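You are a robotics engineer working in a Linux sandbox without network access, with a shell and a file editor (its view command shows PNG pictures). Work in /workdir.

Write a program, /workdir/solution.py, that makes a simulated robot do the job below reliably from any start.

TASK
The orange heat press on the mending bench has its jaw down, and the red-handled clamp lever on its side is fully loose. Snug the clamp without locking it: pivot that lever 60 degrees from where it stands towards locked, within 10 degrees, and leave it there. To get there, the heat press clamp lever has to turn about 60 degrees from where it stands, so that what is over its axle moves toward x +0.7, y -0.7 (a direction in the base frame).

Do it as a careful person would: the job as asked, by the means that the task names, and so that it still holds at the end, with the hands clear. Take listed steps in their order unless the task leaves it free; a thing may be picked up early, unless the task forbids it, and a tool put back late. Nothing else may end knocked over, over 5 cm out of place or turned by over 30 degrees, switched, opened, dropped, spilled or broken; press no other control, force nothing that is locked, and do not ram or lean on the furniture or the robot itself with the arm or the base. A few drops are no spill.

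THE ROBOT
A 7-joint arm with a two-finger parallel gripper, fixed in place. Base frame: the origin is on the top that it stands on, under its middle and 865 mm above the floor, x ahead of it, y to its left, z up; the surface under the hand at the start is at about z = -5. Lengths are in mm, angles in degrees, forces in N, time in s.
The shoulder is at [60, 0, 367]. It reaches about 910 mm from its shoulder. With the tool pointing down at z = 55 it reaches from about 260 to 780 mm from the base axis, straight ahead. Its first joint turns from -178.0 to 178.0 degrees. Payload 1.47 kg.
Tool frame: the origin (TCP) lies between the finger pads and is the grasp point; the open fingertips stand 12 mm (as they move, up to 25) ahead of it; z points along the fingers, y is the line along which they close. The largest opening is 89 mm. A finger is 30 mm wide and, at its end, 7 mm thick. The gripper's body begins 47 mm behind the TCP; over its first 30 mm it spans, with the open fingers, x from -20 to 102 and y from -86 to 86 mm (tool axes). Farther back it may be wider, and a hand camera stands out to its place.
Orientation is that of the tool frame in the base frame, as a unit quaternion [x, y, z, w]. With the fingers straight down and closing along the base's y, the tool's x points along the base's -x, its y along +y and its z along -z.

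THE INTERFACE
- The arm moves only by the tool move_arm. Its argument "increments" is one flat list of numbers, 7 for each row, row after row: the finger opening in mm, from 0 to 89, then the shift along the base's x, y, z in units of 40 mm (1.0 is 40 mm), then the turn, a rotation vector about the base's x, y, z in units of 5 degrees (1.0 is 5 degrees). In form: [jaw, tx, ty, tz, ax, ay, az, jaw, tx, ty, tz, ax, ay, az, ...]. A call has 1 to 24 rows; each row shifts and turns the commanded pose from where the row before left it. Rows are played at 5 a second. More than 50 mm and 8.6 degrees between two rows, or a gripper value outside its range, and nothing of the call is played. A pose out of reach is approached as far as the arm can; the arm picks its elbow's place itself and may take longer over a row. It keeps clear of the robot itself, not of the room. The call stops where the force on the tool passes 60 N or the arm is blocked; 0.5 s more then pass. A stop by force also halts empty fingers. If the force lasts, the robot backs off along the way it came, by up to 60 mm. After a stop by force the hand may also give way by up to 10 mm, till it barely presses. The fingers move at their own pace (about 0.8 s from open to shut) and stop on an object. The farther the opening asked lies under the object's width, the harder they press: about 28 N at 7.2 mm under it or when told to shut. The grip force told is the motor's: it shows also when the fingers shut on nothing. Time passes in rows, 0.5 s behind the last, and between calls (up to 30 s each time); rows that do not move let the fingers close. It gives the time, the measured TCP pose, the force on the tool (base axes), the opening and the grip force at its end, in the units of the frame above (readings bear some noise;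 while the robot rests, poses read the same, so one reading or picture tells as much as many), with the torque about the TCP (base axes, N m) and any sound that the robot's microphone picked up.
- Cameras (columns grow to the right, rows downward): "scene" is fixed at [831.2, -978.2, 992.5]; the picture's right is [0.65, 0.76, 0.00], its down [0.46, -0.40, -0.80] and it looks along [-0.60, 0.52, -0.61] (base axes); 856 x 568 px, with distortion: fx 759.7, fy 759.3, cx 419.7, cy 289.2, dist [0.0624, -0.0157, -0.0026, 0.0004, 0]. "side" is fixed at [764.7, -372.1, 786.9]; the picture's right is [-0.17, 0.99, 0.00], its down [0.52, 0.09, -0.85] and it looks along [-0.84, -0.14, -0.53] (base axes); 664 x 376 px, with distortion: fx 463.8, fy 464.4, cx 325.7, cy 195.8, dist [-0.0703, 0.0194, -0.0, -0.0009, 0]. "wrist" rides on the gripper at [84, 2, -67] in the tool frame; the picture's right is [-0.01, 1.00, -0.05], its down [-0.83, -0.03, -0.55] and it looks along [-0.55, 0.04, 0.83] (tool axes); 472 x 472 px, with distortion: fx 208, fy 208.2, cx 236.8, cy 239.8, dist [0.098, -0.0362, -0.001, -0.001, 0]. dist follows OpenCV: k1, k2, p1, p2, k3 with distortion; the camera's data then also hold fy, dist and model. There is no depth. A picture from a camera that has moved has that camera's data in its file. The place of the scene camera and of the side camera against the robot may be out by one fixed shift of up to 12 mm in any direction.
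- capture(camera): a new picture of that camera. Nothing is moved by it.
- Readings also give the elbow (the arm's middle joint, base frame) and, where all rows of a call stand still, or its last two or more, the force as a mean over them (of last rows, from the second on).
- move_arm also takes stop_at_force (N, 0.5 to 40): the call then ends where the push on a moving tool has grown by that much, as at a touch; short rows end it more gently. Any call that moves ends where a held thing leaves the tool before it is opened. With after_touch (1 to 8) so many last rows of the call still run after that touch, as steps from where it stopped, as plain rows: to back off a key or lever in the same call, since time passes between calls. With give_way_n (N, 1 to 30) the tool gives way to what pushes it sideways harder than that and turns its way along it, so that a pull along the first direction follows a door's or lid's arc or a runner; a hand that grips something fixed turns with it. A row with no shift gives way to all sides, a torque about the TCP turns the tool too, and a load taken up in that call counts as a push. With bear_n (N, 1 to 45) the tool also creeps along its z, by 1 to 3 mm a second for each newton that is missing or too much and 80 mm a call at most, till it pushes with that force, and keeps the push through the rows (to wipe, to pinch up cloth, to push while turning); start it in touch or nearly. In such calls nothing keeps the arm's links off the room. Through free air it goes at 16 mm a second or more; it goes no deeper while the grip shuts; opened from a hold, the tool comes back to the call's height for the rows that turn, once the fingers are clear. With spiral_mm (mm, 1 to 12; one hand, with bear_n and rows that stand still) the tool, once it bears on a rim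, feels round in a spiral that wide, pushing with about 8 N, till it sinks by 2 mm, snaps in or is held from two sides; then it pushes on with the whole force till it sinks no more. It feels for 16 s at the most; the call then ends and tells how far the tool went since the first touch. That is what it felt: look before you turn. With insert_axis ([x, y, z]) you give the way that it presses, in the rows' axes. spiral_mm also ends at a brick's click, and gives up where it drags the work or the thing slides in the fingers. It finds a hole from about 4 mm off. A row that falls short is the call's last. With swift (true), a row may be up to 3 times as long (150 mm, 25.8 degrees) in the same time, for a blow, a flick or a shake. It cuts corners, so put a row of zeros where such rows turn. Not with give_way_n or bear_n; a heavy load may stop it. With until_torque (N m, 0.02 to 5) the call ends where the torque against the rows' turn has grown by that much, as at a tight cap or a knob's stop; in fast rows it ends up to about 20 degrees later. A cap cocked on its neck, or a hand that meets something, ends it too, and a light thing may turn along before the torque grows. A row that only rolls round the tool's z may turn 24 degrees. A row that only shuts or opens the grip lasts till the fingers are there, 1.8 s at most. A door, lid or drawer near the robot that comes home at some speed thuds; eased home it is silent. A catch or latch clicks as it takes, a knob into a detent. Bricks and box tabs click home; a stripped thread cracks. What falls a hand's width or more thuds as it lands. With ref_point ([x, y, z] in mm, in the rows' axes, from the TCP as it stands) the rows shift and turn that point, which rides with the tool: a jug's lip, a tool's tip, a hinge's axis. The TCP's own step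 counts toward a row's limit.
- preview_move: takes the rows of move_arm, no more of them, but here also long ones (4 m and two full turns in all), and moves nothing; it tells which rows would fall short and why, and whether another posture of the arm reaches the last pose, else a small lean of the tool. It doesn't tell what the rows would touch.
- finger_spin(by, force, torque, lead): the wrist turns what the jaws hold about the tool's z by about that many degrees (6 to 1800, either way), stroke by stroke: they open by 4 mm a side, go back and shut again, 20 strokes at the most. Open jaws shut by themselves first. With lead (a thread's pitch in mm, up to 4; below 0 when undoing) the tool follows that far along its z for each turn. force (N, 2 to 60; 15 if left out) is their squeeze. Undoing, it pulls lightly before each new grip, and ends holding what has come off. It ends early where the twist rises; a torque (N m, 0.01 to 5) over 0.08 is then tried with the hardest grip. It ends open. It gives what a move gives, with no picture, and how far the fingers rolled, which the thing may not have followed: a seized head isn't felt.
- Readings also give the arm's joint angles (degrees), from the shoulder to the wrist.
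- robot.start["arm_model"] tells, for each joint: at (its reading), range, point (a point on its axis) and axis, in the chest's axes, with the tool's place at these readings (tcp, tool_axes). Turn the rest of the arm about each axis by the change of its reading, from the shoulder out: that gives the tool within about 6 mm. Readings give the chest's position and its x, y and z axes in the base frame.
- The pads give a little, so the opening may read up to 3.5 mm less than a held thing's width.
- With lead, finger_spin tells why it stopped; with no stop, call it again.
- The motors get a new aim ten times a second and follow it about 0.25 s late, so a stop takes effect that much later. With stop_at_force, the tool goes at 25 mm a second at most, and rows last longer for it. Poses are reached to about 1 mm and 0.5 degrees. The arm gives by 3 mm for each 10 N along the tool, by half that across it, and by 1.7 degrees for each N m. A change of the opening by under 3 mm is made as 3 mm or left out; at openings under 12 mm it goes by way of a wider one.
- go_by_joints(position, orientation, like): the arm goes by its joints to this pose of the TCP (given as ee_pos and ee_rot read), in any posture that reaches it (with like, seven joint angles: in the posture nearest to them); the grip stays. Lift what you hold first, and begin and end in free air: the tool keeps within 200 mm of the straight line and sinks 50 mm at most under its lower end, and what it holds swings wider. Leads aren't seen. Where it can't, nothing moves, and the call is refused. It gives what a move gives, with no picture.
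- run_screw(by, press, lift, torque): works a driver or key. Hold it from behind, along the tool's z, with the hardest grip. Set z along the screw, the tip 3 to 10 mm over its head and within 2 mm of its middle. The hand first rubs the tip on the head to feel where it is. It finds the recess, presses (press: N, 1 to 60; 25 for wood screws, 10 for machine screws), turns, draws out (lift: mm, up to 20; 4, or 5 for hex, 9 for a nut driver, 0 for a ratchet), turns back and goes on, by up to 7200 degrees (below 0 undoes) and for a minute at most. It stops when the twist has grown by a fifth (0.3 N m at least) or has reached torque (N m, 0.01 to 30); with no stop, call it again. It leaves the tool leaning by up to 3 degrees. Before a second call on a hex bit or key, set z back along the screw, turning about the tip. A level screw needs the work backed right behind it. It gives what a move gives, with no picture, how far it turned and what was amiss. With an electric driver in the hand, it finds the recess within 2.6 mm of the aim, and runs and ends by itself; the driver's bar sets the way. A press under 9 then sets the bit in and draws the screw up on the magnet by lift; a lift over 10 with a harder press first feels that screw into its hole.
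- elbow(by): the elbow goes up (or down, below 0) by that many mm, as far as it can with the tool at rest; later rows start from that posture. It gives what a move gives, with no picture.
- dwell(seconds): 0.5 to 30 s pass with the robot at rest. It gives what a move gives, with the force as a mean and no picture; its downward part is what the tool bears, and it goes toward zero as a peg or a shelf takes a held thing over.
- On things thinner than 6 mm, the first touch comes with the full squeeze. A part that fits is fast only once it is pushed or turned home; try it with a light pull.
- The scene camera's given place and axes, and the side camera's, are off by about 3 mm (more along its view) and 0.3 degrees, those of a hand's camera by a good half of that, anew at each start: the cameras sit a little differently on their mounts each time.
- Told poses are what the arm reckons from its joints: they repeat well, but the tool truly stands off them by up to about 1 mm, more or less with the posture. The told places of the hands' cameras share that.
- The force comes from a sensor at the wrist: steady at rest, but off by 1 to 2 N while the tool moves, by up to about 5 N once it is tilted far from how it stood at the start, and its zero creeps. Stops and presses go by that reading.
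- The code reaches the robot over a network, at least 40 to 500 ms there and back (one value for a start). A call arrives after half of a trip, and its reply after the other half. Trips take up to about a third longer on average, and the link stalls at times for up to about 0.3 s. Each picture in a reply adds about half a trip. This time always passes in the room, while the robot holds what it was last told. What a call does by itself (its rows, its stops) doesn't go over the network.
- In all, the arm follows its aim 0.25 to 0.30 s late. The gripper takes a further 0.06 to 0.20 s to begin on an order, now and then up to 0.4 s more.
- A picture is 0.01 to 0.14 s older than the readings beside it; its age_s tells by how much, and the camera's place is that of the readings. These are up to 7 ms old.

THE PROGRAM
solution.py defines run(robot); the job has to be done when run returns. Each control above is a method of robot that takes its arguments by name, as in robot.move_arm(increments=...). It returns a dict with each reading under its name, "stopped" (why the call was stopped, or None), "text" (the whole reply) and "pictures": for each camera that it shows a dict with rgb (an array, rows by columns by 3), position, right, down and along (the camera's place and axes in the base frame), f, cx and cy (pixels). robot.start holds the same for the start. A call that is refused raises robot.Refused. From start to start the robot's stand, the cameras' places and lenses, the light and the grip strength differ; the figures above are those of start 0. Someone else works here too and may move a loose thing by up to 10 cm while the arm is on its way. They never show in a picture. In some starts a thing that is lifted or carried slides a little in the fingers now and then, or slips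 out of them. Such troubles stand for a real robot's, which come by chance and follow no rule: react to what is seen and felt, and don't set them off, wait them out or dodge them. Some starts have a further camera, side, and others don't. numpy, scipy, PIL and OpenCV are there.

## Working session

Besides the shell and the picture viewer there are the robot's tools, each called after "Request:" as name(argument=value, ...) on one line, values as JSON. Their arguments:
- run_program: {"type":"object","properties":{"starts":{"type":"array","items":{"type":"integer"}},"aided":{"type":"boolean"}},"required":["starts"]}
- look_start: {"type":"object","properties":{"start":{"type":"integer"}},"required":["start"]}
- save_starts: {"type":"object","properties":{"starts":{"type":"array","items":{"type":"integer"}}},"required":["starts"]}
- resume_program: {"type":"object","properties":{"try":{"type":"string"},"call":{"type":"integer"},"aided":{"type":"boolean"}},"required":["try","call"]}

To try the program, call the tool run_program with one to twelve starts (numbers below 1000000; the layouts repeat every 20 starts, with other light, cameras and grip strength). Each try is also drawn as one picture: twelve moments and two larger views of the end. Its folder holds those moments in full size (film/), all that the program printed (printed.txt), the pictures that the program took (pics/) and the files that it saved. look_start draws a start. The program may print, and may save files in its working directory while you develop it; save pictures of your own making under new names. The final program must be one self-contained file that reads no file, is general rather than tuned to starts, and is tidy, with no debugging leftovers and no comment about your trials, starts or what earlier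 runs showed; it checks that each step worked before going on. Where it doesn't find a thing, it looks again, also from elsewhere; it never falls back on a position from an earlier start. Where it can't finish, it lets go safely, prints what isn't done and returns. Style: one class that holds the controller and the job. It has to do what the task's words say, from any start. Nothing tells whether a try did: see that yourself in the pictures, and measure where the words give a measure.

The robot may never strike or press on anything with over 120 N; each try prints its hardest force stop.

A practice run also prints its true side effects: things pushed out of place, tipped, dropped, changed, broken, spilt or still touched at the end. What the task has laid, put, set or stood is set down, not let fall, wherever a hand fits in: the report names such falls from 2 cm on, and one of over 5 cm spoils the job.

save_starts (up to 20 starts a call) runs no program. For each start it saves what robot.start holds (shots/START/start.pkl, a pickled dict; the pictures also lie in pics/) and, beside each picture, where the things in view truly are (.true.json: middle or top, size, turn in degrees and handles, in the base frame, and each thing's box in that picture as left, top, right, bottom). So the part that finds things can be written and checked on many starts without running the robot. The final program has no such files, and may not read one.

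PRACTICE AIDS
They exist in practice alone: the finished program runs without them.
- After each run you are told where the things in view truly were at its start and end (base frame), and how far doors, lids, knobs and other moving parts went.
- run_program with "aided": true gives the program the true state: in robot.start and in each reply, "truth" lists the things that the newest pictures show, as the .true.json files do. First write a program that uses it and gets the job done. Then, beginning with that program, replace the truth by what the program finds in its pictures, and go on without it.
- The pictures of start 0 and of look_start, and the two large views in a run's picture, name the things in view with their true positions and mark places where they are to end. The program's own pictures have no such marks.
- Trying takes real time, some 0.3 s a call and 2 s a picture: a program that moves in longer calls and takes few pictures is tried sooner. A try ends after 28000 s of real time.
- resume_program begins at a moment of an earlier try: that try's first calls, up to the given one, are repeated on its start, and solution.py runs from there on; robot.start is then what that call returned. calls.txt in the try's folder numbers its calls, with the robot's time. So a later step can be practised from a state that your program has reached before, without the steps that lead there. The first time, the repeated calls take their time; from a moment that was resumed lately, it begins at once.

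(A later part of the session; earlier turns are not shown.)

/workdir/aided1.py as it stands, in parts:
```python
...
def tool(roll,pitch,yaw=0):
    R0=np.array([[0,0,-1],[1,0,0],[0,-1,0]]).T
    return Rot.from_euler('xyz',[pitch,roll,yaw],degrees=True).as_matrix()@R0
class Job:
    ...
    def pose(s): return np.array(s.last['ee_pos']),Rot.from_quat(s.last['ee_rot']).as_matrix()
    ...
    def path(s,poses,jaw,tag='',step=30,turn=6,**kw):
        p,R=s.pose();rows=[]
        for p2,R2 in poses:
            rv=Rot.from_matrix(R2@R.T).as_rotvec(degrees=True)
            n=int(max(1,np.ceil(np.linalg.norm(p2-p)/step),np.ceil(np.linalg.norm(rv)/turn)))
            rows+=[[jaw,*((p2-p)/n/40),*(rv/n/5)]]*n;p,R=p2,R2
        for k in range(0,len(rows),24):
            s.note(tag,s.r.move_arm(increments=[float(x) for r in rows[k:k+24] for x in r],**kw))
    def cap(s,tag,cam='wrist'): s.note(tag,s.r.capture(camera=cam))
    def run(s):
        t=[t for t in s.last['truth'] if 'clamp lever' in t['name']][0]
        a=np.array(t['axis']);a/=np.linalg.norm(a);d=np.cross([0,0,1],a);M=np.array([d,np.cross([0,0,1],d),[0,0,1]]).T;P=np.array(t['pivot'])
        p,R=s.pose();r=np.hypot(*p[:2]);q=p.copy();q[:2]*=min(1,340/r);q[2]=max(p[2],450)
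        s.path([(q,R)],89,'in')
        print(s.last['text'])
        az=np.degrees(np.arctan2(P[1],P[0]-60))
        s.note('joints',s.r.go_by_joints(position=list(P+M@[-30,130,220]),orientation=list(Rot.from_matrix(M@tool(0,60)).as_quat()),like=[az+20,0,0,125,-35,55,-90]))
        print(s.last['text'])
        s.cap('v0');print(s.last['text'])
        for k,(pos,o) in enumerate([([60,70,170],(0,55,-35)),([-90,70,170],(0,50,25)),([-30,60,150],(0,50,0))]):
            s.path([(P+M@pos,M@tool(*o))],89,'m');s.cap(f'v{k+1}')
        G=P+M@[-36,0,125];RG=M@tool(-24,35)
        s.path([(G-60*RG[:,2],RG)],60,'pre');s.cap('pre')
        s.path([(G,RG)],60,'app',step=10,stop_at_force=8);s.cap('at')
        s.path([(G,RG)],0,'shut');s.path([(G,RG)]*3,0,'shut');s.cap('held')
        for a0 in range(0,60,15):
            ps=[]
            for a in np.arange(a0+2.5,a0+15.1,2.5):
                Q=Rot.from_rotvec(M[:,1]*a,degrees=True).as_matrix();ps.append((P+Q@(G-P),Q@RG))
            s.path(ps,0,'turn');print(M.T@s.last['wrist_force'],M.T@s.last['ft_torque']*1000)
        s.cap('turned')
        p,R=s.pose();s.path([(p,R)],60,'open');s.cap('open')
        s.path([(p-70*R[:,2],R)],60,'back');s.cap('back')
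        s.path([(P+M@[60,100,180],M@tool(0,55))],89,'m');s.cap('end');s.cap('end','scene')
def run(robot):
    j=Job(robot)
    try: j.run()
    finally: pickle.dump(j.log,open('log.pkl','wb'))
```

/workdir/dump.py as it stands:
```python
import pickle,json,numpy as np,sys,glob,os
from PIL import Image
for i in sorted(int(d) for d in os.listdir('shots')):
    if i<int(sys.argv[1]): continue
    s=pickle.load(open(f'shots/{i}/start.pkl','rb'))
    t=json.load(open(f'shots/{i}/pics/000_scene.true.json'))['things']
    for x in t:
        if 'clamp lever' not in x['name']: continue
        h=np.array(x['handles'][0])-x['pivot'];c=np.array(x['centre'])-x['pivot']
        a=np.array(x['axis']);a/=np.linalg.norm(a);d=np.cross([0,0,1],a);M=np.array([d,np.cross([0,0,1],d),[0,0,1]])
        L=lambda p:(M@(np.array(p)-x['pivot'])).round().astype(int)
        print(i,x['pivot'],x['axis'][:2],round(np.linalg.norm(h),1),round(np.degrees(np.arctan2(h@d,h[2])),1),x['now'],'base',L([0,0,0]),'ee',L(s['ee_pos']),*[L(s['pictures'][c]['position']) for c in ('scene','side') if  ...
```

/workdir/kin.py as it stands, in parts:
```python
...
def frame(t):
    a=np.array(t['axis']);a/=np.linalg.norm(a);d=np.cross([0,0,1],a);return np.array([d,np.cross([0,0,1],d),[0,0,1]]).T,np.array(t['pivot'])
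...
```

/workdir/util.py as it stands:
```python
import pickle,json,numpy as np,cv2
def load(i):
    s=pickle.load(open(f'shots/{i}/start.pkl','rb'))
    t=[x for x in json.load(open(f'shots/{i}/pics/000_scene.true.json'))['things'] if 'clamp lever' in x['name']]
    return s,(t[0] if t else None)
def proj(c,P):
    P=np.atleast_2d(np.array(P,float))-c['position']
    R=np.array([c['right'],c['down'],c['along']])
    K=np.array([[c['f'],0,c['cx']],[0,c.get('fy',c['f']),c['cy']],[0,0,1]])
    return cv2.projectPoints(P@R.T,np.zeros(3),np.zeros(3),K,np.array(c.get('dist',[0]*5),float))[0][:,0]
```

View /workdir/runs/002_start0/film.png

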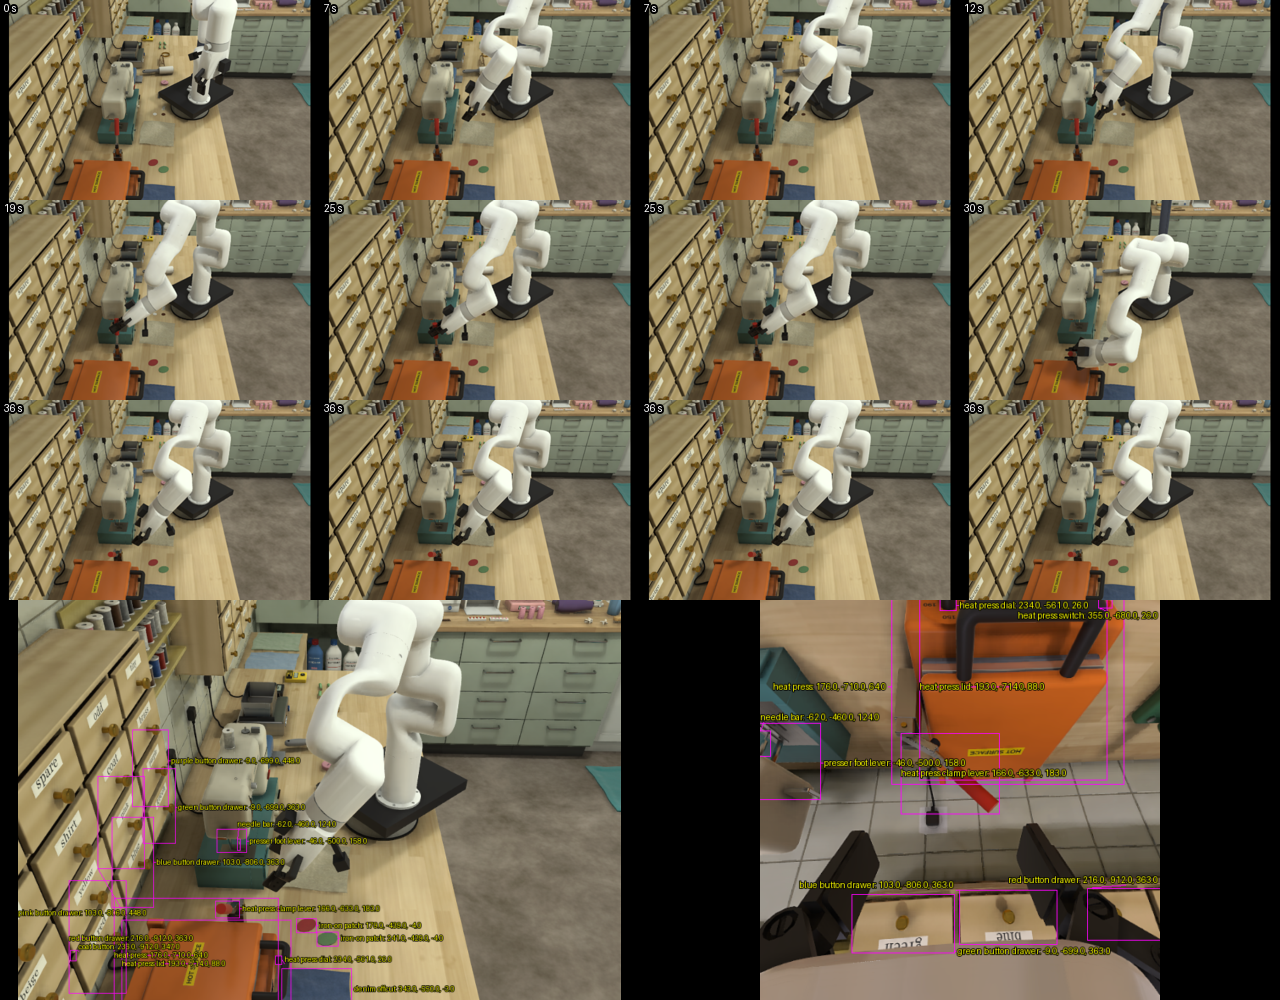

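```bash
cd /workdir; ls runs/002_start0 runs/002_start0/pics | head -20; head -42 runs/002_start0/printed.txt | cut -c1-250; python3 -c "
import pickle
from PIL import Image
L=pickle.load(open('runs/002_start0/log.pkl','rb'))
ims=[r['pictures']['wrist']['rgb'] for t,r in L[1:] if 'wrist' in (r.get('pictures') or {})]
W=Image.new('RGB',(472*4,472*3))
for k,im in enumerate(ims): W.paste(Image.fromarray(im).rotate(180),(k%4*472,k//4*472))
W.save('m.png');print(L[3][1].keys())
"
```

```text
runs/002_start0:
calls.txt
film
film.png
log.pkl
pics
printed.txt
solution.py

runs/002_start0/pics:
000_scene.json
000_scene.png
000_side.json
000_side.png
000_wrist.json
000_wrist.png
004_wrist.json
004_wrist.png
006_wrist.json
006_wrist.png
in None 1.6 [253.2, -226.4, 461.2] F [0.5, -0.2, 0.1] [0.03, 0.07, 0.0] 88.8 0.2 [-45.2, -34.6, -2.9, 125.8, -1.8, 88.6, 132.5] [] [100.0]
time: 1.6
ee_pos: [253.2, -226.4, 461.2]
ee_rot: [0.0, 1.0, -0.002, 0.0]
wrist_force: [0.5, -0.2, 0.1]
ft_torque: [0.03, 0.07, 0.0]
grip_width: 88.8
finger_force: 0.2
joint angles: [-45.2, -34.6, -2.9, 125.8, -1.8, 88.6, 132.5]
elbow: [-28.9, 85.0, 638.0]
joints allow a turn about the tool's z of: [120.0, -360.0]
chest position: [-0.3, 0.1, 366.9]
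chest axes: [[1.0, 0.0, 0.0], [0.0, 1.0, 0.0], [0.0, 0.0, 1.0]]
joints None 6.9 [186.6, -472.9, 340.0] F [0.0, 0.5, 0.6] [-0.01, -0.04, 0.04] 88.8 0.1 [-56.7, -4.0, -7.7, 124.8, -36.3, 53.5, -90.5] [] [100.0]
time: 6.9
ee_pos: [186.6, -472.9, 340.0]
ee_rot: [0.887, 0.383, -0.238, 0.102]
wrist_force: [0.0, 0.5, 0.6]
ft_torque: [-0.01, -0.04, 0.04]
grip_width: 88.8
finger_force: 0.1
joint angles: [-56.7, -4.0, -7.7, 124.8, -36.3, 53.5, -90.5]
elbow: [70.9, -30.0, 663.1]
chest position: [-0.3, 0.1, 366.9]
chest axes: [[1.0, 0.0, 0.0], [0.0, 1.0, 0.0], [0.0, 0.0, 1.0]]
v0 None None None F None None None None None ['wrist'] [100.0]
time: 6.9
ee_pos: [186.6, -472.9, 340.0]
ee_rot: [0.887, 0.383, -0.238, 0.102]
wrist_force: [0.0, 0.5, 0.6]
ft_torque: [-0.01, -0.04, 0.04]
grip_width: 88.8
finger_force: 0.1
joint angles: [-56.7, -4.0, -7.7, 124.8, -36.3, 53.5, -90.5]
elbow: [70.9, -30.0, 663.1]
chest position: [-0.3, 0.1, 366.9]
chest axes: [[1.0, 0.0, 0.0], [0.0, 1.0, 0.0], [0.0, 0.0, 1.0]]
m None 8.9 [210.6, -579.5, 292.5] F [-1.2, 0.6, 0.8] [-0.07, -0.2, 0.08] 88.8 0.1 [-59.8, 33.4, -4.5, 81.0, -32.1, 77.7, -64.8] [] [100.0]
v1 None None None F None None None None None ['wrist'] [100.0]
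m None 12.0 [102.0, -473.6, 290.9] F [0.4, 0.3, 0.7] [0.02, 0.01, -0.02] 88.8 0.0 [-70.5, -10.7, -14.7, 145.7, -70.2, 17.9, -94.3] [] [100.0]
v2 None None None F None None None None None ['wrist'] [100.0]
m None 13.8 [138.5, -524.0, 270.9] F [-0.1, 0.3, 0.5] [-0.01, -0.06, 0.03] 88.8 0.1 [-64.0, 7.0, -7.8, 126.5, -57.1, 41.0, -75.3] [] [100.0]
dict_keys(['stopped', 'text', 'taken', 'truth', 'pictures'])
```

View /workdir/m.png

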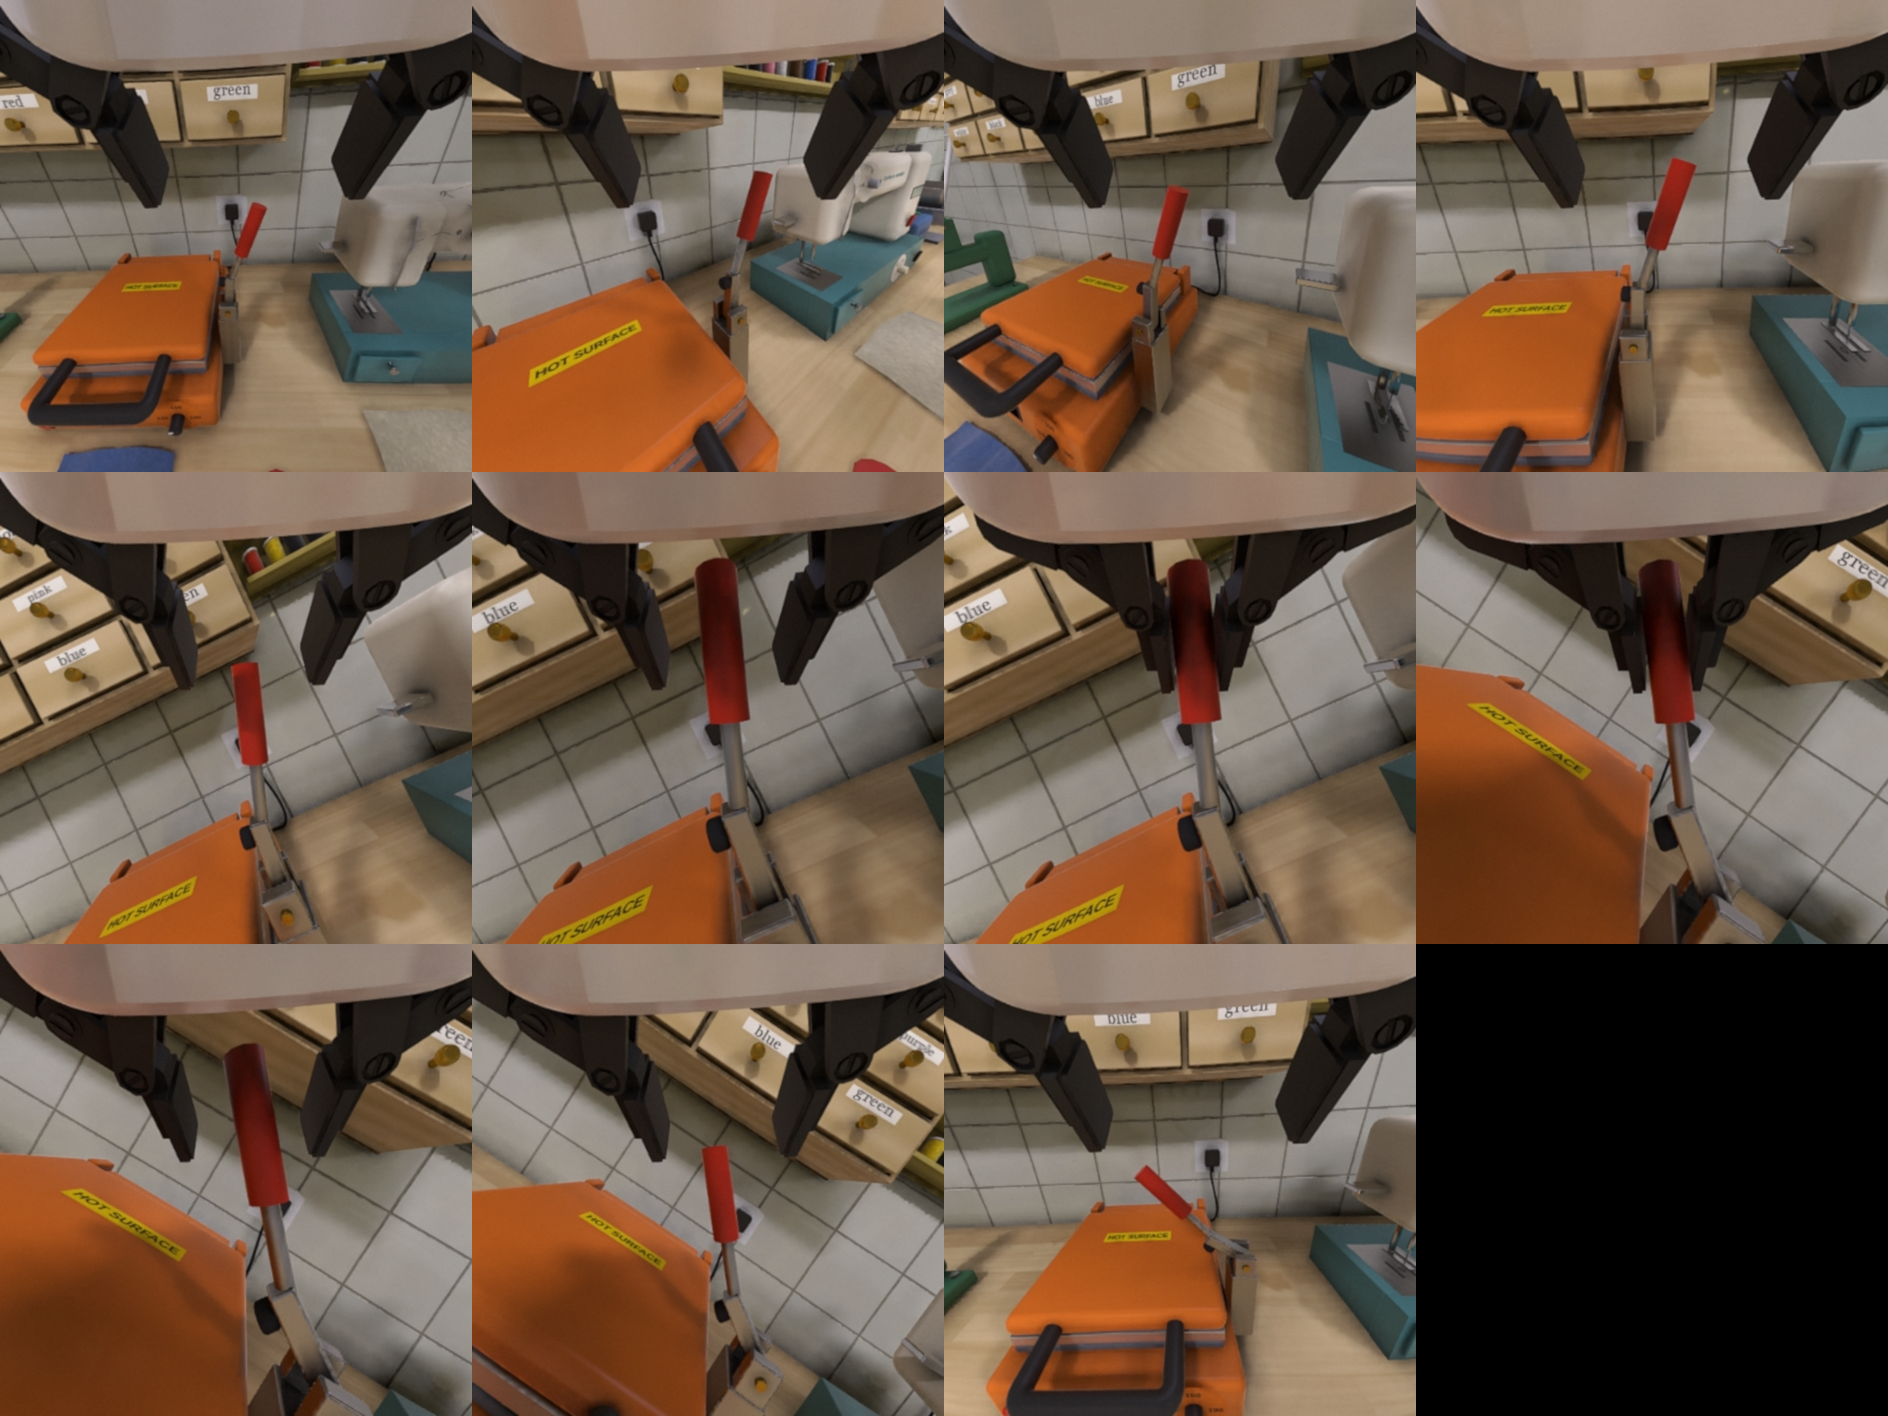

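```bash
cd /workdir; cat > per.py <<'E'
import cv2, numpy as np, itertools
from scipy.optimize import least_squares
UP=np.array([0,0,1.])
def unit(v): return v/np.linalg.norm(v,axis=-1,keepdims=True)
def lens(c):
    return np.array([c['right'],c['down'],c['along']],float),np.array([[c['f'],0,c['cx']],[0,c.get('fy',c['f']),c['cy']],[0,0,1.]]),np.array(c.get('dist',np.zeros(5)),float)
def project(c,P):
    A,K,D=lens(c);return cv2.projectPoints((np.atleast_2d(P)-c['position'])@A.T,np.zeros(3),np.zeros(3),K,D)[0][:,0]
def rays(c,px):
    A,K,D=lens(c);u=cv2.undistortPoints(np.array(px,float).reshape(-1,1,2),K,D)[:,0];return unit(np.c_[u,np.ones(len(u))]@A)
ANG=np.linspace(0,2*np.pi,32,endpoint=False);RING=np.c_[np.cos(ANG),np.sin(ANG)]
def red_blobs(c):
    rgb=cv2.GaussianBlur(np.asarray(c['rgb'],np.float32),(0,0),0.7)
    ex=rgb@np.float32([1,-2,1]);red=ex/(rgb.sum(2)+15);red[rgb[...,2]>0.8*rgb[...,0]]=0
    edge=np.hypot(*np.gradient(ex));H,W=red.shape;found=[]
    for lv in np.arange(0.12,0.6,0.03):
        for o in cv2.findContours((red>lv).astype(np.uint8),cv2.RETR_EXTERNAL,cv2.CHAIN_APPROX_NONE)[0]:
            if len(o)<20: continue
            a=cv2.contourArea(o);o=o[:,0]
            if not 40<a<9000 or a<0.8*cv2.contourArea(cv2.convexHull(o)) or o.min()==0 or (o.max(0)==(W-1,H-1)).any(): continue
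            found.append((np.percentile(edge[o[:,1],o[:,0]],[20,50]).mean(),o,lv))
    out=[]
    for e,o,lv in sorted(found,key=lambda f:-f[0]):
        if any(cv2.intersectConvexConvex(cv2.convexHull(o),cv2.convexHull(b['px']))[0]>0 for b in out): continue
        r=rays(c,o);m=unit(r.mean(0));ax=np.linalg.svd(r-np.outer(r@m,m),full_matrices=False)[2][:2]
        ext=((r@ax.T/(r@m)[:,None])@RING.T).max(0)+0.2/c['f']
        out.append(dict(eye=np.array(c['position'],float),ray=m,axes=ax,ext=ext,px=o,lv=lv,e=e))
    return out
def misfit(b,c,a,L,R):
    u=unit(np.cross(a,b['ray']));v=np.cross(a,u);rim=R*RING@np.array([u,v])
    p=np.r_[c+a*L/2+rim,c-a*L/2+rim]-b['eye']
    return (((p@b['axes'].T/(p@b['ray'])[:,None])@RING.T).max(0)-b['ext'])*np.linalg.norm(c-b['eye'])
def meet(bs):
    Q=[np.eye(3)-np.outer(b['ray'],b['ray']) for b in bs]
    return np.linalg.lstsq(sum(Q),sum(q@b['eye'] for q,b in zip(Q,bs)),rcond=None)[0]
def fit(bs,w=0.0,a0=UP):
    f=lambda x:np.r_[np.concatenate([misfit(b,x[:3],unit(np.r_[x[3:5],1]),x[5],x[6]) for b in bs]),w*(x[5]-70),w*(x[6]-9)]
    r=least_squares(f,np.r_[meet(bs),a0[:2]/a0[2],70,9],loss='soft_l1',x_scale=[1,1,1,.02,.02,1,1],max_nfev=40)
    return r.x[:3],unit(np.r_[r.x[3:5],1]),r.x[5],r.x[6],np.sqrt(np.mean(r.fun**2))
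E
cat > t1.py <<'E'
from per import *
from kin import *
np.set_printoptions(precision=2)
L=pickle.load(open('runs/002_start0/log.pkl','rb'));t=L[0][1]['truth'][0];M,P=frame(t)
V={k:r['pictures']['wrist'] for k,r in L if 'wrist' in (r.get('pictures') or {})}
B={}
for k in ['v0','v1','v2','v3','pre']:
    bs=red_blobs(V[k]);b=max(bs,key=lambda b:b['ray']@unit(t['handles'][0]-b['eye']));B[k]=b;print(k,len(bs),b['lv'],b['e'])
for ks in [list(B),['v0','v1','v2'],['v1','v2'],['v1','v2','v3'],['v0','v1']]:
    c,a,l,r,e=fit([B[k] for k in ks]);a=a@M
    print(ks,(c-P)@M,np.degrees([np.arctan2(a[0],a[2]),np.arctan2(a[1],-a[0])]),np.array([l,r,e]))
E
python3 t1.py
```

```text
v0 2 0.12 20.312932205200195
v1 3 0.12 15.947660827636719
v2 1 0.12 16.648616600036622
v3 1 0.12 18.86760845184326
pre 3 0.12 15.767747783660889
['v0', 'v1', 'v2', 'v3', 'pre'] [-36.95   1.59 116.16] [-19.79  -3.59] [70.42  9.25  0.79]
['v0', 'v1', 'v2'] [-37.52   1.39 115.92] [-19.85  -2.16] [70.52  9.24  0.53]
['v1', 'v2'] [-37.86   1.15 116.13] [-19.38  -3.19] [70.56  9.18  0.44]
['v1', 'v2', 'v3'] [-37.47   1.17 116.3 ] [-19.5   -3.54] [70.49  9.24  0.52]
['v0', 'v1'] [-37.13   2.04 115.96] [-20.32  -5.68] [70.28  9.1   0.39]
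```

Request:
save_starts(starts=[20,21,22,23,24,25,26,27,28,29,30,31,32,33,34,35,36,37,38,39])

```text
shots/20: start.pkl, pics/000_scene.true.json, pics/000_wrist.true.json, pics/000_side.true.json
shots/21: start.pkl, pics/000_scene.true.json, pics/000_wrist.true.json, pics/000_side.true.json
shots/22: start.pkl, pics/000_scene.true.json, pics/000_wrist.true.json, pics/000_side.true.json
shots/23: start.pkl, pics/000_scene.true.json, pics/000_wrist.true.json, pics/000_side.true.json
shots/24: start.pkl, pics/000_scene.true.json, pics/000_wrist.true.json, pics/000_side.true.json
shots/25: start.pkl, pics/000_scene.true.json, pics/000_wrist.true.json, pics/000_side.true.json
shots/26: start.pkl, pics/000_scene.true.json, pics/000_wrist.true.json, pics/000_side.true.json
shots/27: start.pkl, pics/000_scene.true.json, pics/000_wrist.true.json, pics/000_side.true.json
shots/28: start.pkl, pics/000_scene.true.json, pics/000_wrist.true.json, pics/000_side.true.json
shots/29: start.pkl, pics/000_scene.true.json, pics/000_wrist.true.json, pics/000_side.true.json
shots/30: start.pkl, pics/000_scene.true.json, pics/000_wrist.true.json, pics/000_side.true.json
shots/31: start.pkl, pics/000_scene.true.json, pics/000_wrist.true.json, pics/000_side.true.json
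shots/32: start.pkl, pics/000_scene.true.json, pics/000_wrist.true.json, pics/000_side.true.json
shots/33: start.pkl, pics/000_scene.true.json, pics/000_wrist.true.json, pics/000_side.true.json
shots/34: start.pkl, pics/000_scene.true.json, pics/000_wrist.true.json, pics/000_side.true.json
shots/35: start.pkl, pics/000_scene.true.json, pics/000_wrist.true.json, pics/000_side.true.json
shots/36: start.pkl, pics/000_scene.true.json, pics/000_wrist.true.json, pics/000_side.true.json
shots/37: start.pkl, pics/000_scene.true.json, pics/000_wrist.true.json, pics/000_side.true.json
shots/38: start.pkl, pics/000_scene.true.json, pics/000_wrist.true.json, pics/000_side.true.json
shots/39: start.pkl, pics/000_scene.true.json, pics/000_wrist.true.json, pics/000_side.true.json
```

```bash
cd /workdir; python3 dump.py 20 | cut -c1-170; python3 - <<'E'
s=open('aided1.py').read()
a=s.index("        print(s.last['text'])\n        az=");b=s.index("def run(robot)")
s=s[:a]+'''        s.swing(P+M@[-10,130,210],M@tool(0,60));s.cap('v0')
        for k,(pos,o) in enumerate([([50,70,170],(0,55,-30)),([-60,60,150],(0,45,20))]):
            s.path([(P+M@pos,M@tool(*o))],89,'m');s.cap(f'v{k+1}')
        G=P+M@[-37.3,0,116.3];RG=M@tool(-20,35)
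        s.path([(G-60*RG[:,2],RG)],60,'pre');s.cap('pre')
        s.path([(G,RG)],60,'app',step=10,stop_at_force=8)
        ps=[]
        for a in np.arange(2.5,30.1,2.5):
            Q=Rot.from_rotvec(M[:,1]*a,degrees=True).as_matrix();ps.append((P+Q@(G-P),Q@RG))
        s.path([(G,RG)],26,'cage');s.path(ps,26,'turn');G=ps[-1][0]
        for roll in [5,10,15,20]:
            RG=M@tool(roll,35);s.path([(G,RG)],40,'roll');s.path([(G,RG)]*3,0,f'shut{roll}');print(M.T@s.last['wrist_force'],M.T@s.last['ft_torque']*1000);s.path([(G,RG)],40,'open')
        s.path([(G-70*RG[:,2],RG)],60,'back')
    def swing(s,p2,R2):
        p,R=s.pose();o=np.array(s.r.start['arm_model']['point'][0][:2])
        def pol(p,R):
            v=p[:2]-o;y=R[:,1];h=np.degrees(np.arctan2(-y[0],y[1]))
            rv=(Rot.from_euler('z',-h,degrees=True)*Rot.from_matrix(R)*Rot.from_quat([0,1,0,0])).as_rotvec()
            return np.r_[np.degrees(np.arctan2(v[1],v[0])),np.hypot(*v),p[2],h,rv]
        A,B=pol(p,R),pol(p2,R2);w=lambda a:(a+180)%360-180
        j=s.last['joint angles'][6];j+=w(A[0]-A[3]+180-j)
        B[3]=A[3]+B[0]-A[0]-(w(B[0]-B[3]+180)-j)
        n=int(max(abs(B[3]-A[3])/6,abs(B[0]-A[0])/4,np.linalg.norm(p2-p)/25,6))+1;ps=[]
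        for u in np.linspace(0,1,n+1)[1:]:
            x=A+(B-A)*np.array([u,u**3,u**3,u,u**2,u**2,u**2])
            ps.append((np.r_[o+x[1]*np.array([np.cos(np.radians(x[0])),np.sin(np.radians(x[0]))]),x[2]],(Rot.from_euler('z',x[3],degrees=True)*Rot.from_rotvec(x[4:])*Rot.from_quat([0,1,0,0])).as_matrix()))
        s.path(ps,89,'swing',step=45,turn=8);print('err',s.pose()[0]-p2)
'''+s[b:]
open('solution.py','w').write(s)
E
cp solution.py aided2.py
```

```text
20 [119.0, -588.0, 121.0] [-0.68, -0.73] 128.9 -15.9 100.0 base [-488  349 -121] ee [-102  268  328] [465 253 656] [-616   15  656]
21 [603.0, 86.0, 122.0] [0.7, -0.72] 130.1 -16.1 100.0 base [-492  359 -122] ee [-32 403 363] [418  29 754] [-655  -79  590]
22 [602.0, 157.0, 119.0] [0.78, -0.62] 130.2 -16.2 100.0 base [-497  374 -119] ee [-384  -59  298] [-17 590 686] [ 666 -149  902]
23 [597.0, 11.0, 125.0] [0.64, -0.76] 129.4 -16.6 100.0 base [-464  376 -125] ee [-362  -76  278] [ 540  203 1034] [-64 499 772]
24 [540.0, 62.0, 124.0] [0.72, -0.7] 129.1 -16.2 100.0 base [-421  344 -124] ee [-23 133 324] [-505 -136  695] [363 290 695]
25 [112.0, -591.0, 125.0] [-0.66, -0.75] 129.3 -16.5 100.0 base [-475  370 -125] ee [-59 275 334] [350 221 782] [ 40 702 624]
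26 [615.0, 73.0, 118.0] [0.64, -0.77] 129.2 -16.3 100.0 base [-520  337 -118] ee [-316   23  316] [-39 576 703] [655 -45 935]
27 [413.0, 416.0, 118.0] [0.99, -0.11] 129.2 -16.3 100.0 base [-459  365 -118] ee [-82  96 366] [377 358 640] [-595  -12  641]
28 [585.0, 121.0, 121.0] [0.77, -0.64] 130.3 -16.4 100.0 base [-467  373 -121] ee [  2 263 375] [418 353 669] [-563  -91  670]
29 [263.0, -386.0, 124.0] [-0.07, -1.0] 129.2 -16.2 100.0 base [-289  367 -124] ee [-77  57 322] [ 379 -139  679] [-585  -61  595]
30 [577.0, -1.0, 117.0] [0.62, -0.78] 130.1 -16.2 100.0 base [-451  360 -117] ee [  8 299 373] [485 256 648] [-629   42  649]
31 [576.0, 71.0, 126.0] [0.68, -0.74] 129.3 -16.5 100.0 base [-472  337 -126] ee [-323  -41  307] [420 269 616] [-113  629  618]
32 [563.0, 52.0, 122.0] [0.71, -0.7] 130.3 -16.4 100.0 base [-432  364 -122] ee [ 81 217 345] [380 -52 717] [-92 539 761]
33 [578.0, 116.0, 123.0] [0.72, -0.69] 129.3 -16.5 100.0 base [-484  337 -123] ee [-242  -86  300] [435  57 663] [181 767 886]
34 [590.0, 79.0, 122.0] [0.7, -0.71] 129.3 -16.5 100.0 base [-476  358 -122] ee [-143  126  294] [ 537 -151 1018] [ 59 439 779]
35 [569.0, 12.0, 124.0] [0.62, -0.78] 129.0 -16.0 100.0 base [-453  345 -124] ee [-231  -10  342] [478 179 591] [ 36 621 592]
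36 [591.0, 78.0, 121.0] [0.68, -0.73] 129.3 -16.5 100.0 base [-486  346 -121] ee [ 28 199 352] [376 -98 701] [-585 -101  636]
37 [541.0, 63.0, 124.0] [0.71, -0.7] 129.3 -16.5 100.0 base [-425  341 -124] ee [-325  -98  378] [512   2 582] [-100  475  801]
38 [576.0, 91.0, 121.0] [0.72, -0.69] 129.1 -16.2 100.0 base [-464  353 -121] ee [-18 231 335] [388 155 739] [ 897  200 1288]
39 [583.0, 69.0, 126.0] [0.7, -0.72] 129.1 -16.2 100.0 base [-466  357 -126] ee [-161  170  330] [366 -67 720] [ 78 523 721]
```

Request:
run_program(starts=[9,18], aided=true)

```text
start 9: the program ran to its end; ended at 43 s after 26 calls; force stops 0; side effects: none; picture: runs/004_start9/film.png
truly, at the start (base frame, mm): heat press clamp lever middle [240.0, -384.0, 211.0], turned to 100.0 degrees (shut 0.0, open 100.0); thread spool middle [-31.0, -612.0, 463.0], turned 174.0 degrees; thread spool middle [6.0, -617.0, 463.0], turned 174.0 degrees; thread spool middle [42.0, -621.0, 463.0], turned 177.0 degrees; thread spool middle [-13.0, -615.0, 553.0], turned 176.0 degrees; thread spool middle [85.0, -625.0, 463.0], turned 174.0 degrees; thread spool middle [36.0, -621.0, 553.0], turned 172.0 degrees; thread spool middle [80.0, -623.0, 553.0], turned -174.0 degrees; thread spool middle [-165.0, -603.0, 463.0], turned 172.0 degrees; thread spool middle [-160.0, -425.0, 293.0], turned 86.0 degrees; thread tension dial middle [-32.0, -357.0, 233.0], turned to 90.0 degrees (shut 0.0, open 180.0); purple button drawer middle [234.0, -553.0, 451.0], slid to 0.0 (shut 0.0, open 110.0); thread spool middle [-219.0, -598.0, 463.0], turned 170.0 degrees; brass button drawer middle [234.0, -553.0, 536.0], slid to 0.0 (shut 0.0, open 110.0); green button drawer middle [234.0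, -553.0, 366.0], slid to 0.0 (shut 0.0, open 110.0); shirt button middle [226.0, -600.0, 350.0], turned 177.0 degrees
truly, at the end (base frame, mm): heat press clamp lever middle [285.0, -388.0, 211.0], turned to 70.9 degrees (shut 0.0, open 100.0); heat press lid middle [400.0, -437.0, 91.0], turned to -0.2 degrees (shut 0.0, open 62.0); green button drawer middle [234.0, -553.0, 366.0], slid to 0.0 (shut 0.0, open 110.0); heat press dial middle [335.0, -293.0, 29.0], turned to 0.0 degrees (shut 0.0, open 200.0); blue button drawer middle [388.0, -565.0, 366.0], slid to 0.0 (shut 0.0, open 110.0); presser foot lever middle [80.0, -421.0, 161.0], slid to 0.2 (shut 0.0, open 15.0); heat press middle [385.0, -445.0, 66.0], turned 176.0 degrees; shirt button middle [226.0, -600.0, 350.0], turned 177.0 degrees; purple button drawer middle [234.0, -553.0, 451.0], slid to 0.0 (shut 0.0, open 110.0); iron-on patch middle [225.0, -299.0, -1.0], turned 35.0 degrees; pink button drawer middle [388.0, -565.0, 451.0], slid to 0.0 (shut 0.0, open 110.0); needle bar middle [42.0, -400.0, 126.0], slid to -0.0 (shut 0.0, open 14.0); iron-on patch middle [258.0, -185.0, -1.0], turned 106.0 degrees; denim offcut middle [414.0, -215.0, 0.0], its own corners [[490.0, -150.0, -1.0], [353.0, -140.0, 0.0], [339.0, -277.0, -1.0], [476.0, -286.0, 0.0]], 100% lying open; thread tension dial middle [-32.0, -357.0, 233.0], turned to 90.0 degrees (shut 0.0, open 180.0); brass button drawer middle [234.0, -553.0, 536.0], slid to 0.0 (shut 0.0, open 110.0)
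truly, parts that move: heat press clamp lever turns from 0 (shut) to 100 (open) degrees: 100 at the start, 70.8 to 100 on the way, 70.9 at the end; thread tension dial turns from 0 (shut) to 180 (open) degrees: 90 at the start, 90 to 90 on the way, 90 at the end; purple button drawer slides from 0 (shut) to 110 (open) mm: 0 at the start, 0 to 0 on the way, 0 at the end; brass button drawer slides from 0 (shut) to 110 (open) mm: 0 at the start, 0 to 0 on the way, 0 at the end; green button drawer slides from 0 (shut) to 110 (open) mm: 0 at the start, 0 to 0 on the way, 0 at the end; bobbin winder slides from 0 (shut) to 14 (open) mm: 0 at the start, 0 to 0 on the way, 0 at the end; presser foot lever slides from 0 (shut) to 15 (open) mm: 0.2 at the start, 0.2 to 0.2 on the way, 0.2 at the end; tiny button drawer slides from 0 (shut) to 110 (open) mm: 0 at the start, 0 to 0 on the way, 0 at the end
] [100.0]
app None 22.2 [225.5, -384.3, 240.2] F [-0.2, 0.5, 1.0] [0.05, -0.01, -0.04] 60.0 0.0 [-19.8, -20.4, -46.7, 160.2, -138.4, 33.0, -17.1] [] [100.0]
cage None 23.6 [226.6, -383.1, 240.6] F [1.5, 0.7, 1.6] [0.03, -0.05, -0.03] 26.2 1.1 [-19.8, -20.6, -46.4, 160.3, -138.0, 33.1, -17.3] [] [100.0]
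turn None 26.7 [288.6, -387.8, 242.3] F [-1.5, 0.4, 0.2] [-0.01, -0.06, -0.04] 25.8 0.6 [-13.7, -4.0, -30.6, 148.5, -95.4, 45.5, -55.8] [] [73.2]
roll None 28.1 [288.8, -387.5, 243.8] F [-0.4, 0.2, 0.3] [-0.03, -0.05, 0.0] 39.9 0.1 [-14.7, -5.9, -31.7, 149.5, -98.9, 42.4, -51.4] [] [73.0]
shut5 None 29.4 [287.0, -388.6, 243.4] F [-3.1, 0.6, 2.4] [0.2, 0.29, -0.08] 20.9 27.9 [-14.7, -5.6, -31.6, 149.4, -98.5, 43.0, -51.8] [] [72.7]
[-3.1  0.4  2.4] [179.3 303.3 -80. ]
open None 30.8 [290.3, -387.3, 243.5] F [-0.1, -0.1, 0.2] [-0.02, -0.02, -0.04] 39.9 0.1 [-14.5, -5.5, -31.5, 149.5, -99.5, 42.7, -49.6] [] [72.7]
roll None 31.6 [289.0, -388.3, 243.0] F [0.1, 0.1, 0.4] [-0.02, -0.02, -0.06] 39.9 0.1 [-13.9, -4.1, -30.6, 148.5, -95.6, 45.1, -56.2] [] [72.7]
shut10 None 32.9 [289.1, -388.0, 243.5] F [1.7, -2.0, 0.3] [0.03, -0.35, -0.04] 20.5 27.6 [-14.0, -4.4, -30.7, 148.3, -94.8, 44.7, -56.4] [] [71.9]
[ 1.8 -1.9  0.3] [  54.4 -347.1  -40. ]
open None 34.3 [288.8, -387.8, 244.3] F [0.1, 0.3, 0.4] [-0.02, -0.01, -0.05] 39.5 0.0 [-13.7, -3.9, -30.3, 148.2, -94.2, 46.1, -57.2] [] [71.9]
roll None 35.2 [288.8, -387.1, 242.9] F [0.0, 0.1, 0.8] [0.03, -0.03, -0.04] 39.5 0.0 [-13.2, -2.7, -29.7, 147.4, -91.6, 47.6, -61.6] [] [71.9]
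shut15 None 36.4 [290.5, -388.0, 242.3] F [4.1, -1.3, 0.9] [0.18, -0.79, 0.07] 22.8 27.4 [-13.3, -2.6, -29.8, 147.2, -92.1, 46.9, -60.2] [] [71.1]
[ 4.2 -1.   0.9] [ 234.7 -775.5   70. ]
open None 37.8 [286.7, -388.0, 244.3] F [-0.3, -0.1, 0.6] [0.02, -0.05, -0.03] 40.3 0.1 [-12.8, -2.1, -29.2, 146.9, -90.2, 49.5, -63.0] [] [71.2]
roll None 38.7 [288.9, -387.4, 243.1] F [0.0, -0.2, 0.3] [0.0, -0.01, -0.06] 40.3 0.1 [-12.3, -0.6, -28.7, 145.6, -87.2, 50.7, -66.8] [] [71.2]
shut20 None 40.5 [291.4, -387.7, 243.5] F [5.0, -1.5, 0.3] [0.07, -0.79, 0.06] 26.2 27.2 [-12.6, -1.2, -28.9, 146.0, -89.0, 49.5, -65.5] [] [70.8]
[ 5.1 -1.1  0.3] [ 125.  -783.2   60. ]
open None 41.9 [285.9, -388.4, 243.4] F [-0.1, 0.2, 0.6] [-0.02, -0.04, -0.02] 39.9 0.0 [-12.1, 0.0, -28.5, 145.4, -86.9, 52.2, -67.5] [] [70.9]
back None 43.2 [306.6, -331.1, 281.3] F [-0.2, 0.3, 0.5] [-0.03, -0.04, -0.02] 60.0 0.0 [-6.8, -10.7, -22.1, 148.9, -77.5, 62.0, -72.0] [] [70.9]

start 18: the program ran to its end; ended at 43 s after 27 calls; force stops 0; side effects: none; picture: runs/004_start18/film.png
truly, at the start (base frame, mm): heat press clamp lever middle [559.0, 74.0, 208.0], turned to 100.0 degrees (shut 0.0, open 100.0); thread tension dial middle [365.0, -119.0, 230.0], turned to 90.0 degrees (shut 0.0, open 180.0); thread spool middle [336.0, -261.0, 290.0], turned 136.0 degrees; coat button middle [664.0, -73.0, 432.0], turned 178.0 degrees; thread spool middle [563.0, -280.0, 460.0], turned -136.0 degrees; thread spool middle [536.0, -308.0, 460.0], turned -125.0 degrees; coat button middle [671.0, -92.0, 517.0], turned -152.0 degrees; purple button drawer middle [686.0, -38.0, 448.0], slid to 0.0 (shut 0.0, open 110.0); presser foot lever middle [486.0, -73.0, 158.0], slid to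 0.2 (shut 0.0, open 15.0); green button drawer middle [686.0, -38.0, 363.0], slid to 0.0 (shut 0.0, open 110.0); thread spool middle [508.0, -336.0, 460.0], turned -130.0 degrees; brass button drawer middle [686.0, -38.0, 533.0], slid to 0.0 (shut 0.0, open 110.0); bobbin winder middle [246.0, -285.0, 272.0], slid to 0.0 (shut 0.0, open 14.0); coat button middle [701.0, -30.0, 347.0], turned -82.0 degrees; thread spool middle [471.0, -377.0, 460.0], turned -137.0 degrees; shirt button middle [716.0, -12.0, 347.0], turned -170.0 degrees
truly, at the end (base frame, mm): heat press clamp lever middle [591.0, 107.0, 209.0], turned to 70.7 degrees (shut 0.0, open 100.0); heat press lid middle [702.0, 164.0, 88.0], turned to -0.2 degrees (shut 0.0, open 62.0); shirt button middle [716.0, -12.0, 347.0], turned -170.0 degrees; coat button middle [701.0, -30.0, 347.0], turned -82.0 degrees; green button drawer middle [686.0, -38.0, 363.0], slid to 0.0 (shut 0.0, open 110.0); heat press dial middle [549.0, 206.0, 26.0], turned to 0.0 degrees (shut 0.0, open 200.0); blue button drawer middle [793.0, 74.0, 363.0], slid to 0.0 (shut 0.0, open 110.0); presser foot lever middle [486.0, -73.0, 158.0], slid to 0.2 (shut 0.0, open 15.0); heat press middle [698.0, 147.0, 64.0], turned -134.0 degrees; purple button drawer middle [686.0, -38.0, 448.0], slid to 0.0 (shut 0.0, open 110.0); coat button middle [664.0, -73.0, 432.0], turned 178.0 degrees; pink button drawer middle [793.0, 74.0, 448.0], slid to 0.0 (shut 0.0, open 110.0); iron-on patch middle [453.0, 135.0, -4.0], turned 159.0 degrees; needle bar middle [445.0, -89.0, 124.0], slid to -0.0 (shut 0.0, open 14.0); iron-on patch middle [417.0, 215.0, -4.0], turned 156.0 degrees; denim offcut middle [539.0, 316.0, -3.0], its own corners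 [[537.0, 416.0, -4.0], [443.0, 316.0, -3.0], [540.0, 219.0, -4.0], [633.0, 319.0, -2.0]], 100% lying open
truly, parts that move: heat press clamp lever turns from 0 (shut) to 100 (open) degrees: 100 at the start, 70.3 to 100 on the way, 70.7 at the end; thread tension dial turns from 0 (shut) to 180 (open) degrees: 90 at the start, 90 to 90 on the way, 90 at the end; purple button drawer slides from 0 (shut) to 110 (open) mm: 0 at the start, 0 to 0 on the way, 0 at the end; presser foot lever slides from 0 (shut) to 15 (open) mm: 0.2 at the start, 0.2 to 0.2 on the way, 0.2 at the end; green button drawer slides from 0 (shut) to 110 (open) mm: 0 at the start, 0 to 0 on the way, 0 at the end; brass button drawer slides from 0 (shut) to 110 (open) mm: 0 at the start, 0 to 0 on the way, 0 at the end; bobbin winder slides from 0 (shut) to 14 (open) mm: 0 at the start, 0 to 0 on the way, 0 at the end; tiny button drawer slides from 0 (shut) to 110 (open) mm: 0 at the start, 0 to 0 on the way, 0 at the end

pre None None None F None None None None None ['wrist'] [100.0]
app None 23.7 [550.0, 63.9, 237.2] F [0.2, -0.3, 0.3] [0.04, 0.05, 0.02] 60.2 0.0 [-35.9, 6.5, 56.1, 141.9, -104.1, 45.6, -18.7] [] [100.0]
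cage None 25.0 [550.3, 64.2, 237.4] F [1.1, 1.0, 0.4] [0.02, 0.01, -0.02] 25.9 0.4 [-35.5, 6.9, 56.2, 141.8, -104.1, 46.9, -18.2] [] [100.0]
turn None 27.9 [593.5, 109.1, 239.8] F [-0.6, -0.8, -0.5] [0.04, 0.02, -0.05] 25.9 0.7 [-17.6, 30.4, 53.9, 118.2, -87.0, 78.5, -58.9] [] [73.0]
roll None 29.2 [593.7, 109.7, 240.2] F [0.2, 0.0, 0.6] [0.06, 0.06, -0.01] 40.0 0.0 [-20.0, 28.3, 54.6, 120.7, -88.5, 74.2, -54.1] [] [72.9]
shut5 None 30.4 [593.3, 108.1, 241.2] F [-2.7, -2.1, 2.7] [-0.12, 0.54, -0.14] 21.1 27.6 [-19.9, 28.3, 54.6, 120.4, -87.8, 74.7, -54.8] [] [72.3]
[-3.4  0.5  2.7] [ 306.8  460.3 -140. ]
open None 31.7 [594.9, 111.5, 240.2] F [0.6, 0.2, 0.2] [0.02, 0.06, -0.06] 39.0 0.1 [-19.9, 28.2, 54.5, 121.1, -89.5, 73.7, -53.2] [] [72.2]
roll None 32.5 [593.7, 109.6, 240.2] F [0.1, 0.1, 0.3] [0.02, 0.04, -0.01] 39.0 0.1 [-17.8, 29.8, 53.7, 118.7, -87.1, 77.4, -58.4] [] [72.2]
shut10 None 33.7 [594.5, 110.3, 239.6] F [3.5, 2.0, 0.4] [0.31, -0.15, -0.12] 19.8 27.9 [-17.3, 30.2, 53.4, 118.1, -87.1, 78.0, -58.3] [] [71.1]
[ 3.9 -1.1  0.4] [ 106.2 -327.6 -120. ]
open None 35.0 [593.1, 109.2, 240.9] F [0.1, 0.2, 0.4] [0.03, 0.05, -0.03] 40.3 0.0 [-17.3, 29.9, 53.4, 118.5, -87.1, 78.2, -59.0] [] [71.1]
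roll None 35.8 [594.3, 108.6, 240.9] F [0.2, 0.1, -0.1] [-0.01, 0.0, -0.04] 40.3 0.0 [-15.1, 31.8, 52.4, 115.6, -85.4, 81.8, -63.9] [] [71.1]
shut15 None 37.0 [595.4, 111.6, 239.4] F [5.5, 1.2, 0.6] [0.72, -0.25, 0.06] 22.4 27.8 [-15.6, 31.5, 52.7, 116.3, -86.0, 80.2, -62.2] [] [70.4]
[ 4.7 -3.1  0.6] [ 317.7 -692.8   60. ]
open None 38.4 [592.7, 108.9, 241.2] F [0.2, 0.1, 0.0] [-0.01, 0.01, -0.02] 39.7 0.0 [-14.1, 32.2, 52.0, 115.2, -85.1, 83.1, -64.7] [] [70.4]
roll None 39.1 [593.5, 109.5, 240.4] F [-0.2, -0.1, 0.0] [0.0, -0.02, 0.03] 39.7 0.1 [-12.4, 33.6, 51.2, 113.3, -84.6, 85.5, -67.5] [] [70.4]
shut20 None 40.5 [595.6, 111.6, 239.3] F [4.0, 2.6, 0.5] [0.74, -0.31, 0.03] 25.9 27.2 [-13.0, 33.4, 51.5, 113.7, -85.0, 84.0, -67.0] [] [70.3]
[ 4.6 -1.1  0.5] [ 288.2 -748.8   30. ]
open None 41.8 [592.4, 107.5, 241.2] F [-0.1, 0.2, 0.4] [0.04, 0.02, 0.0] 39.7 0.1 [-11.8, 33.8, 50.8, 113.0, -84.4, 86.6, -68.5] [] [70.7]
back None 43.1 [562.2, 159.1, 278.3] F [0.5, 0.1, 0.0] [-0.01, 0.04, -0.06] 59.5 0.0 [-8.2, 31.1, 55.7, 111.3, -78.3, 92.0, -68.7] [] [70.7]
```

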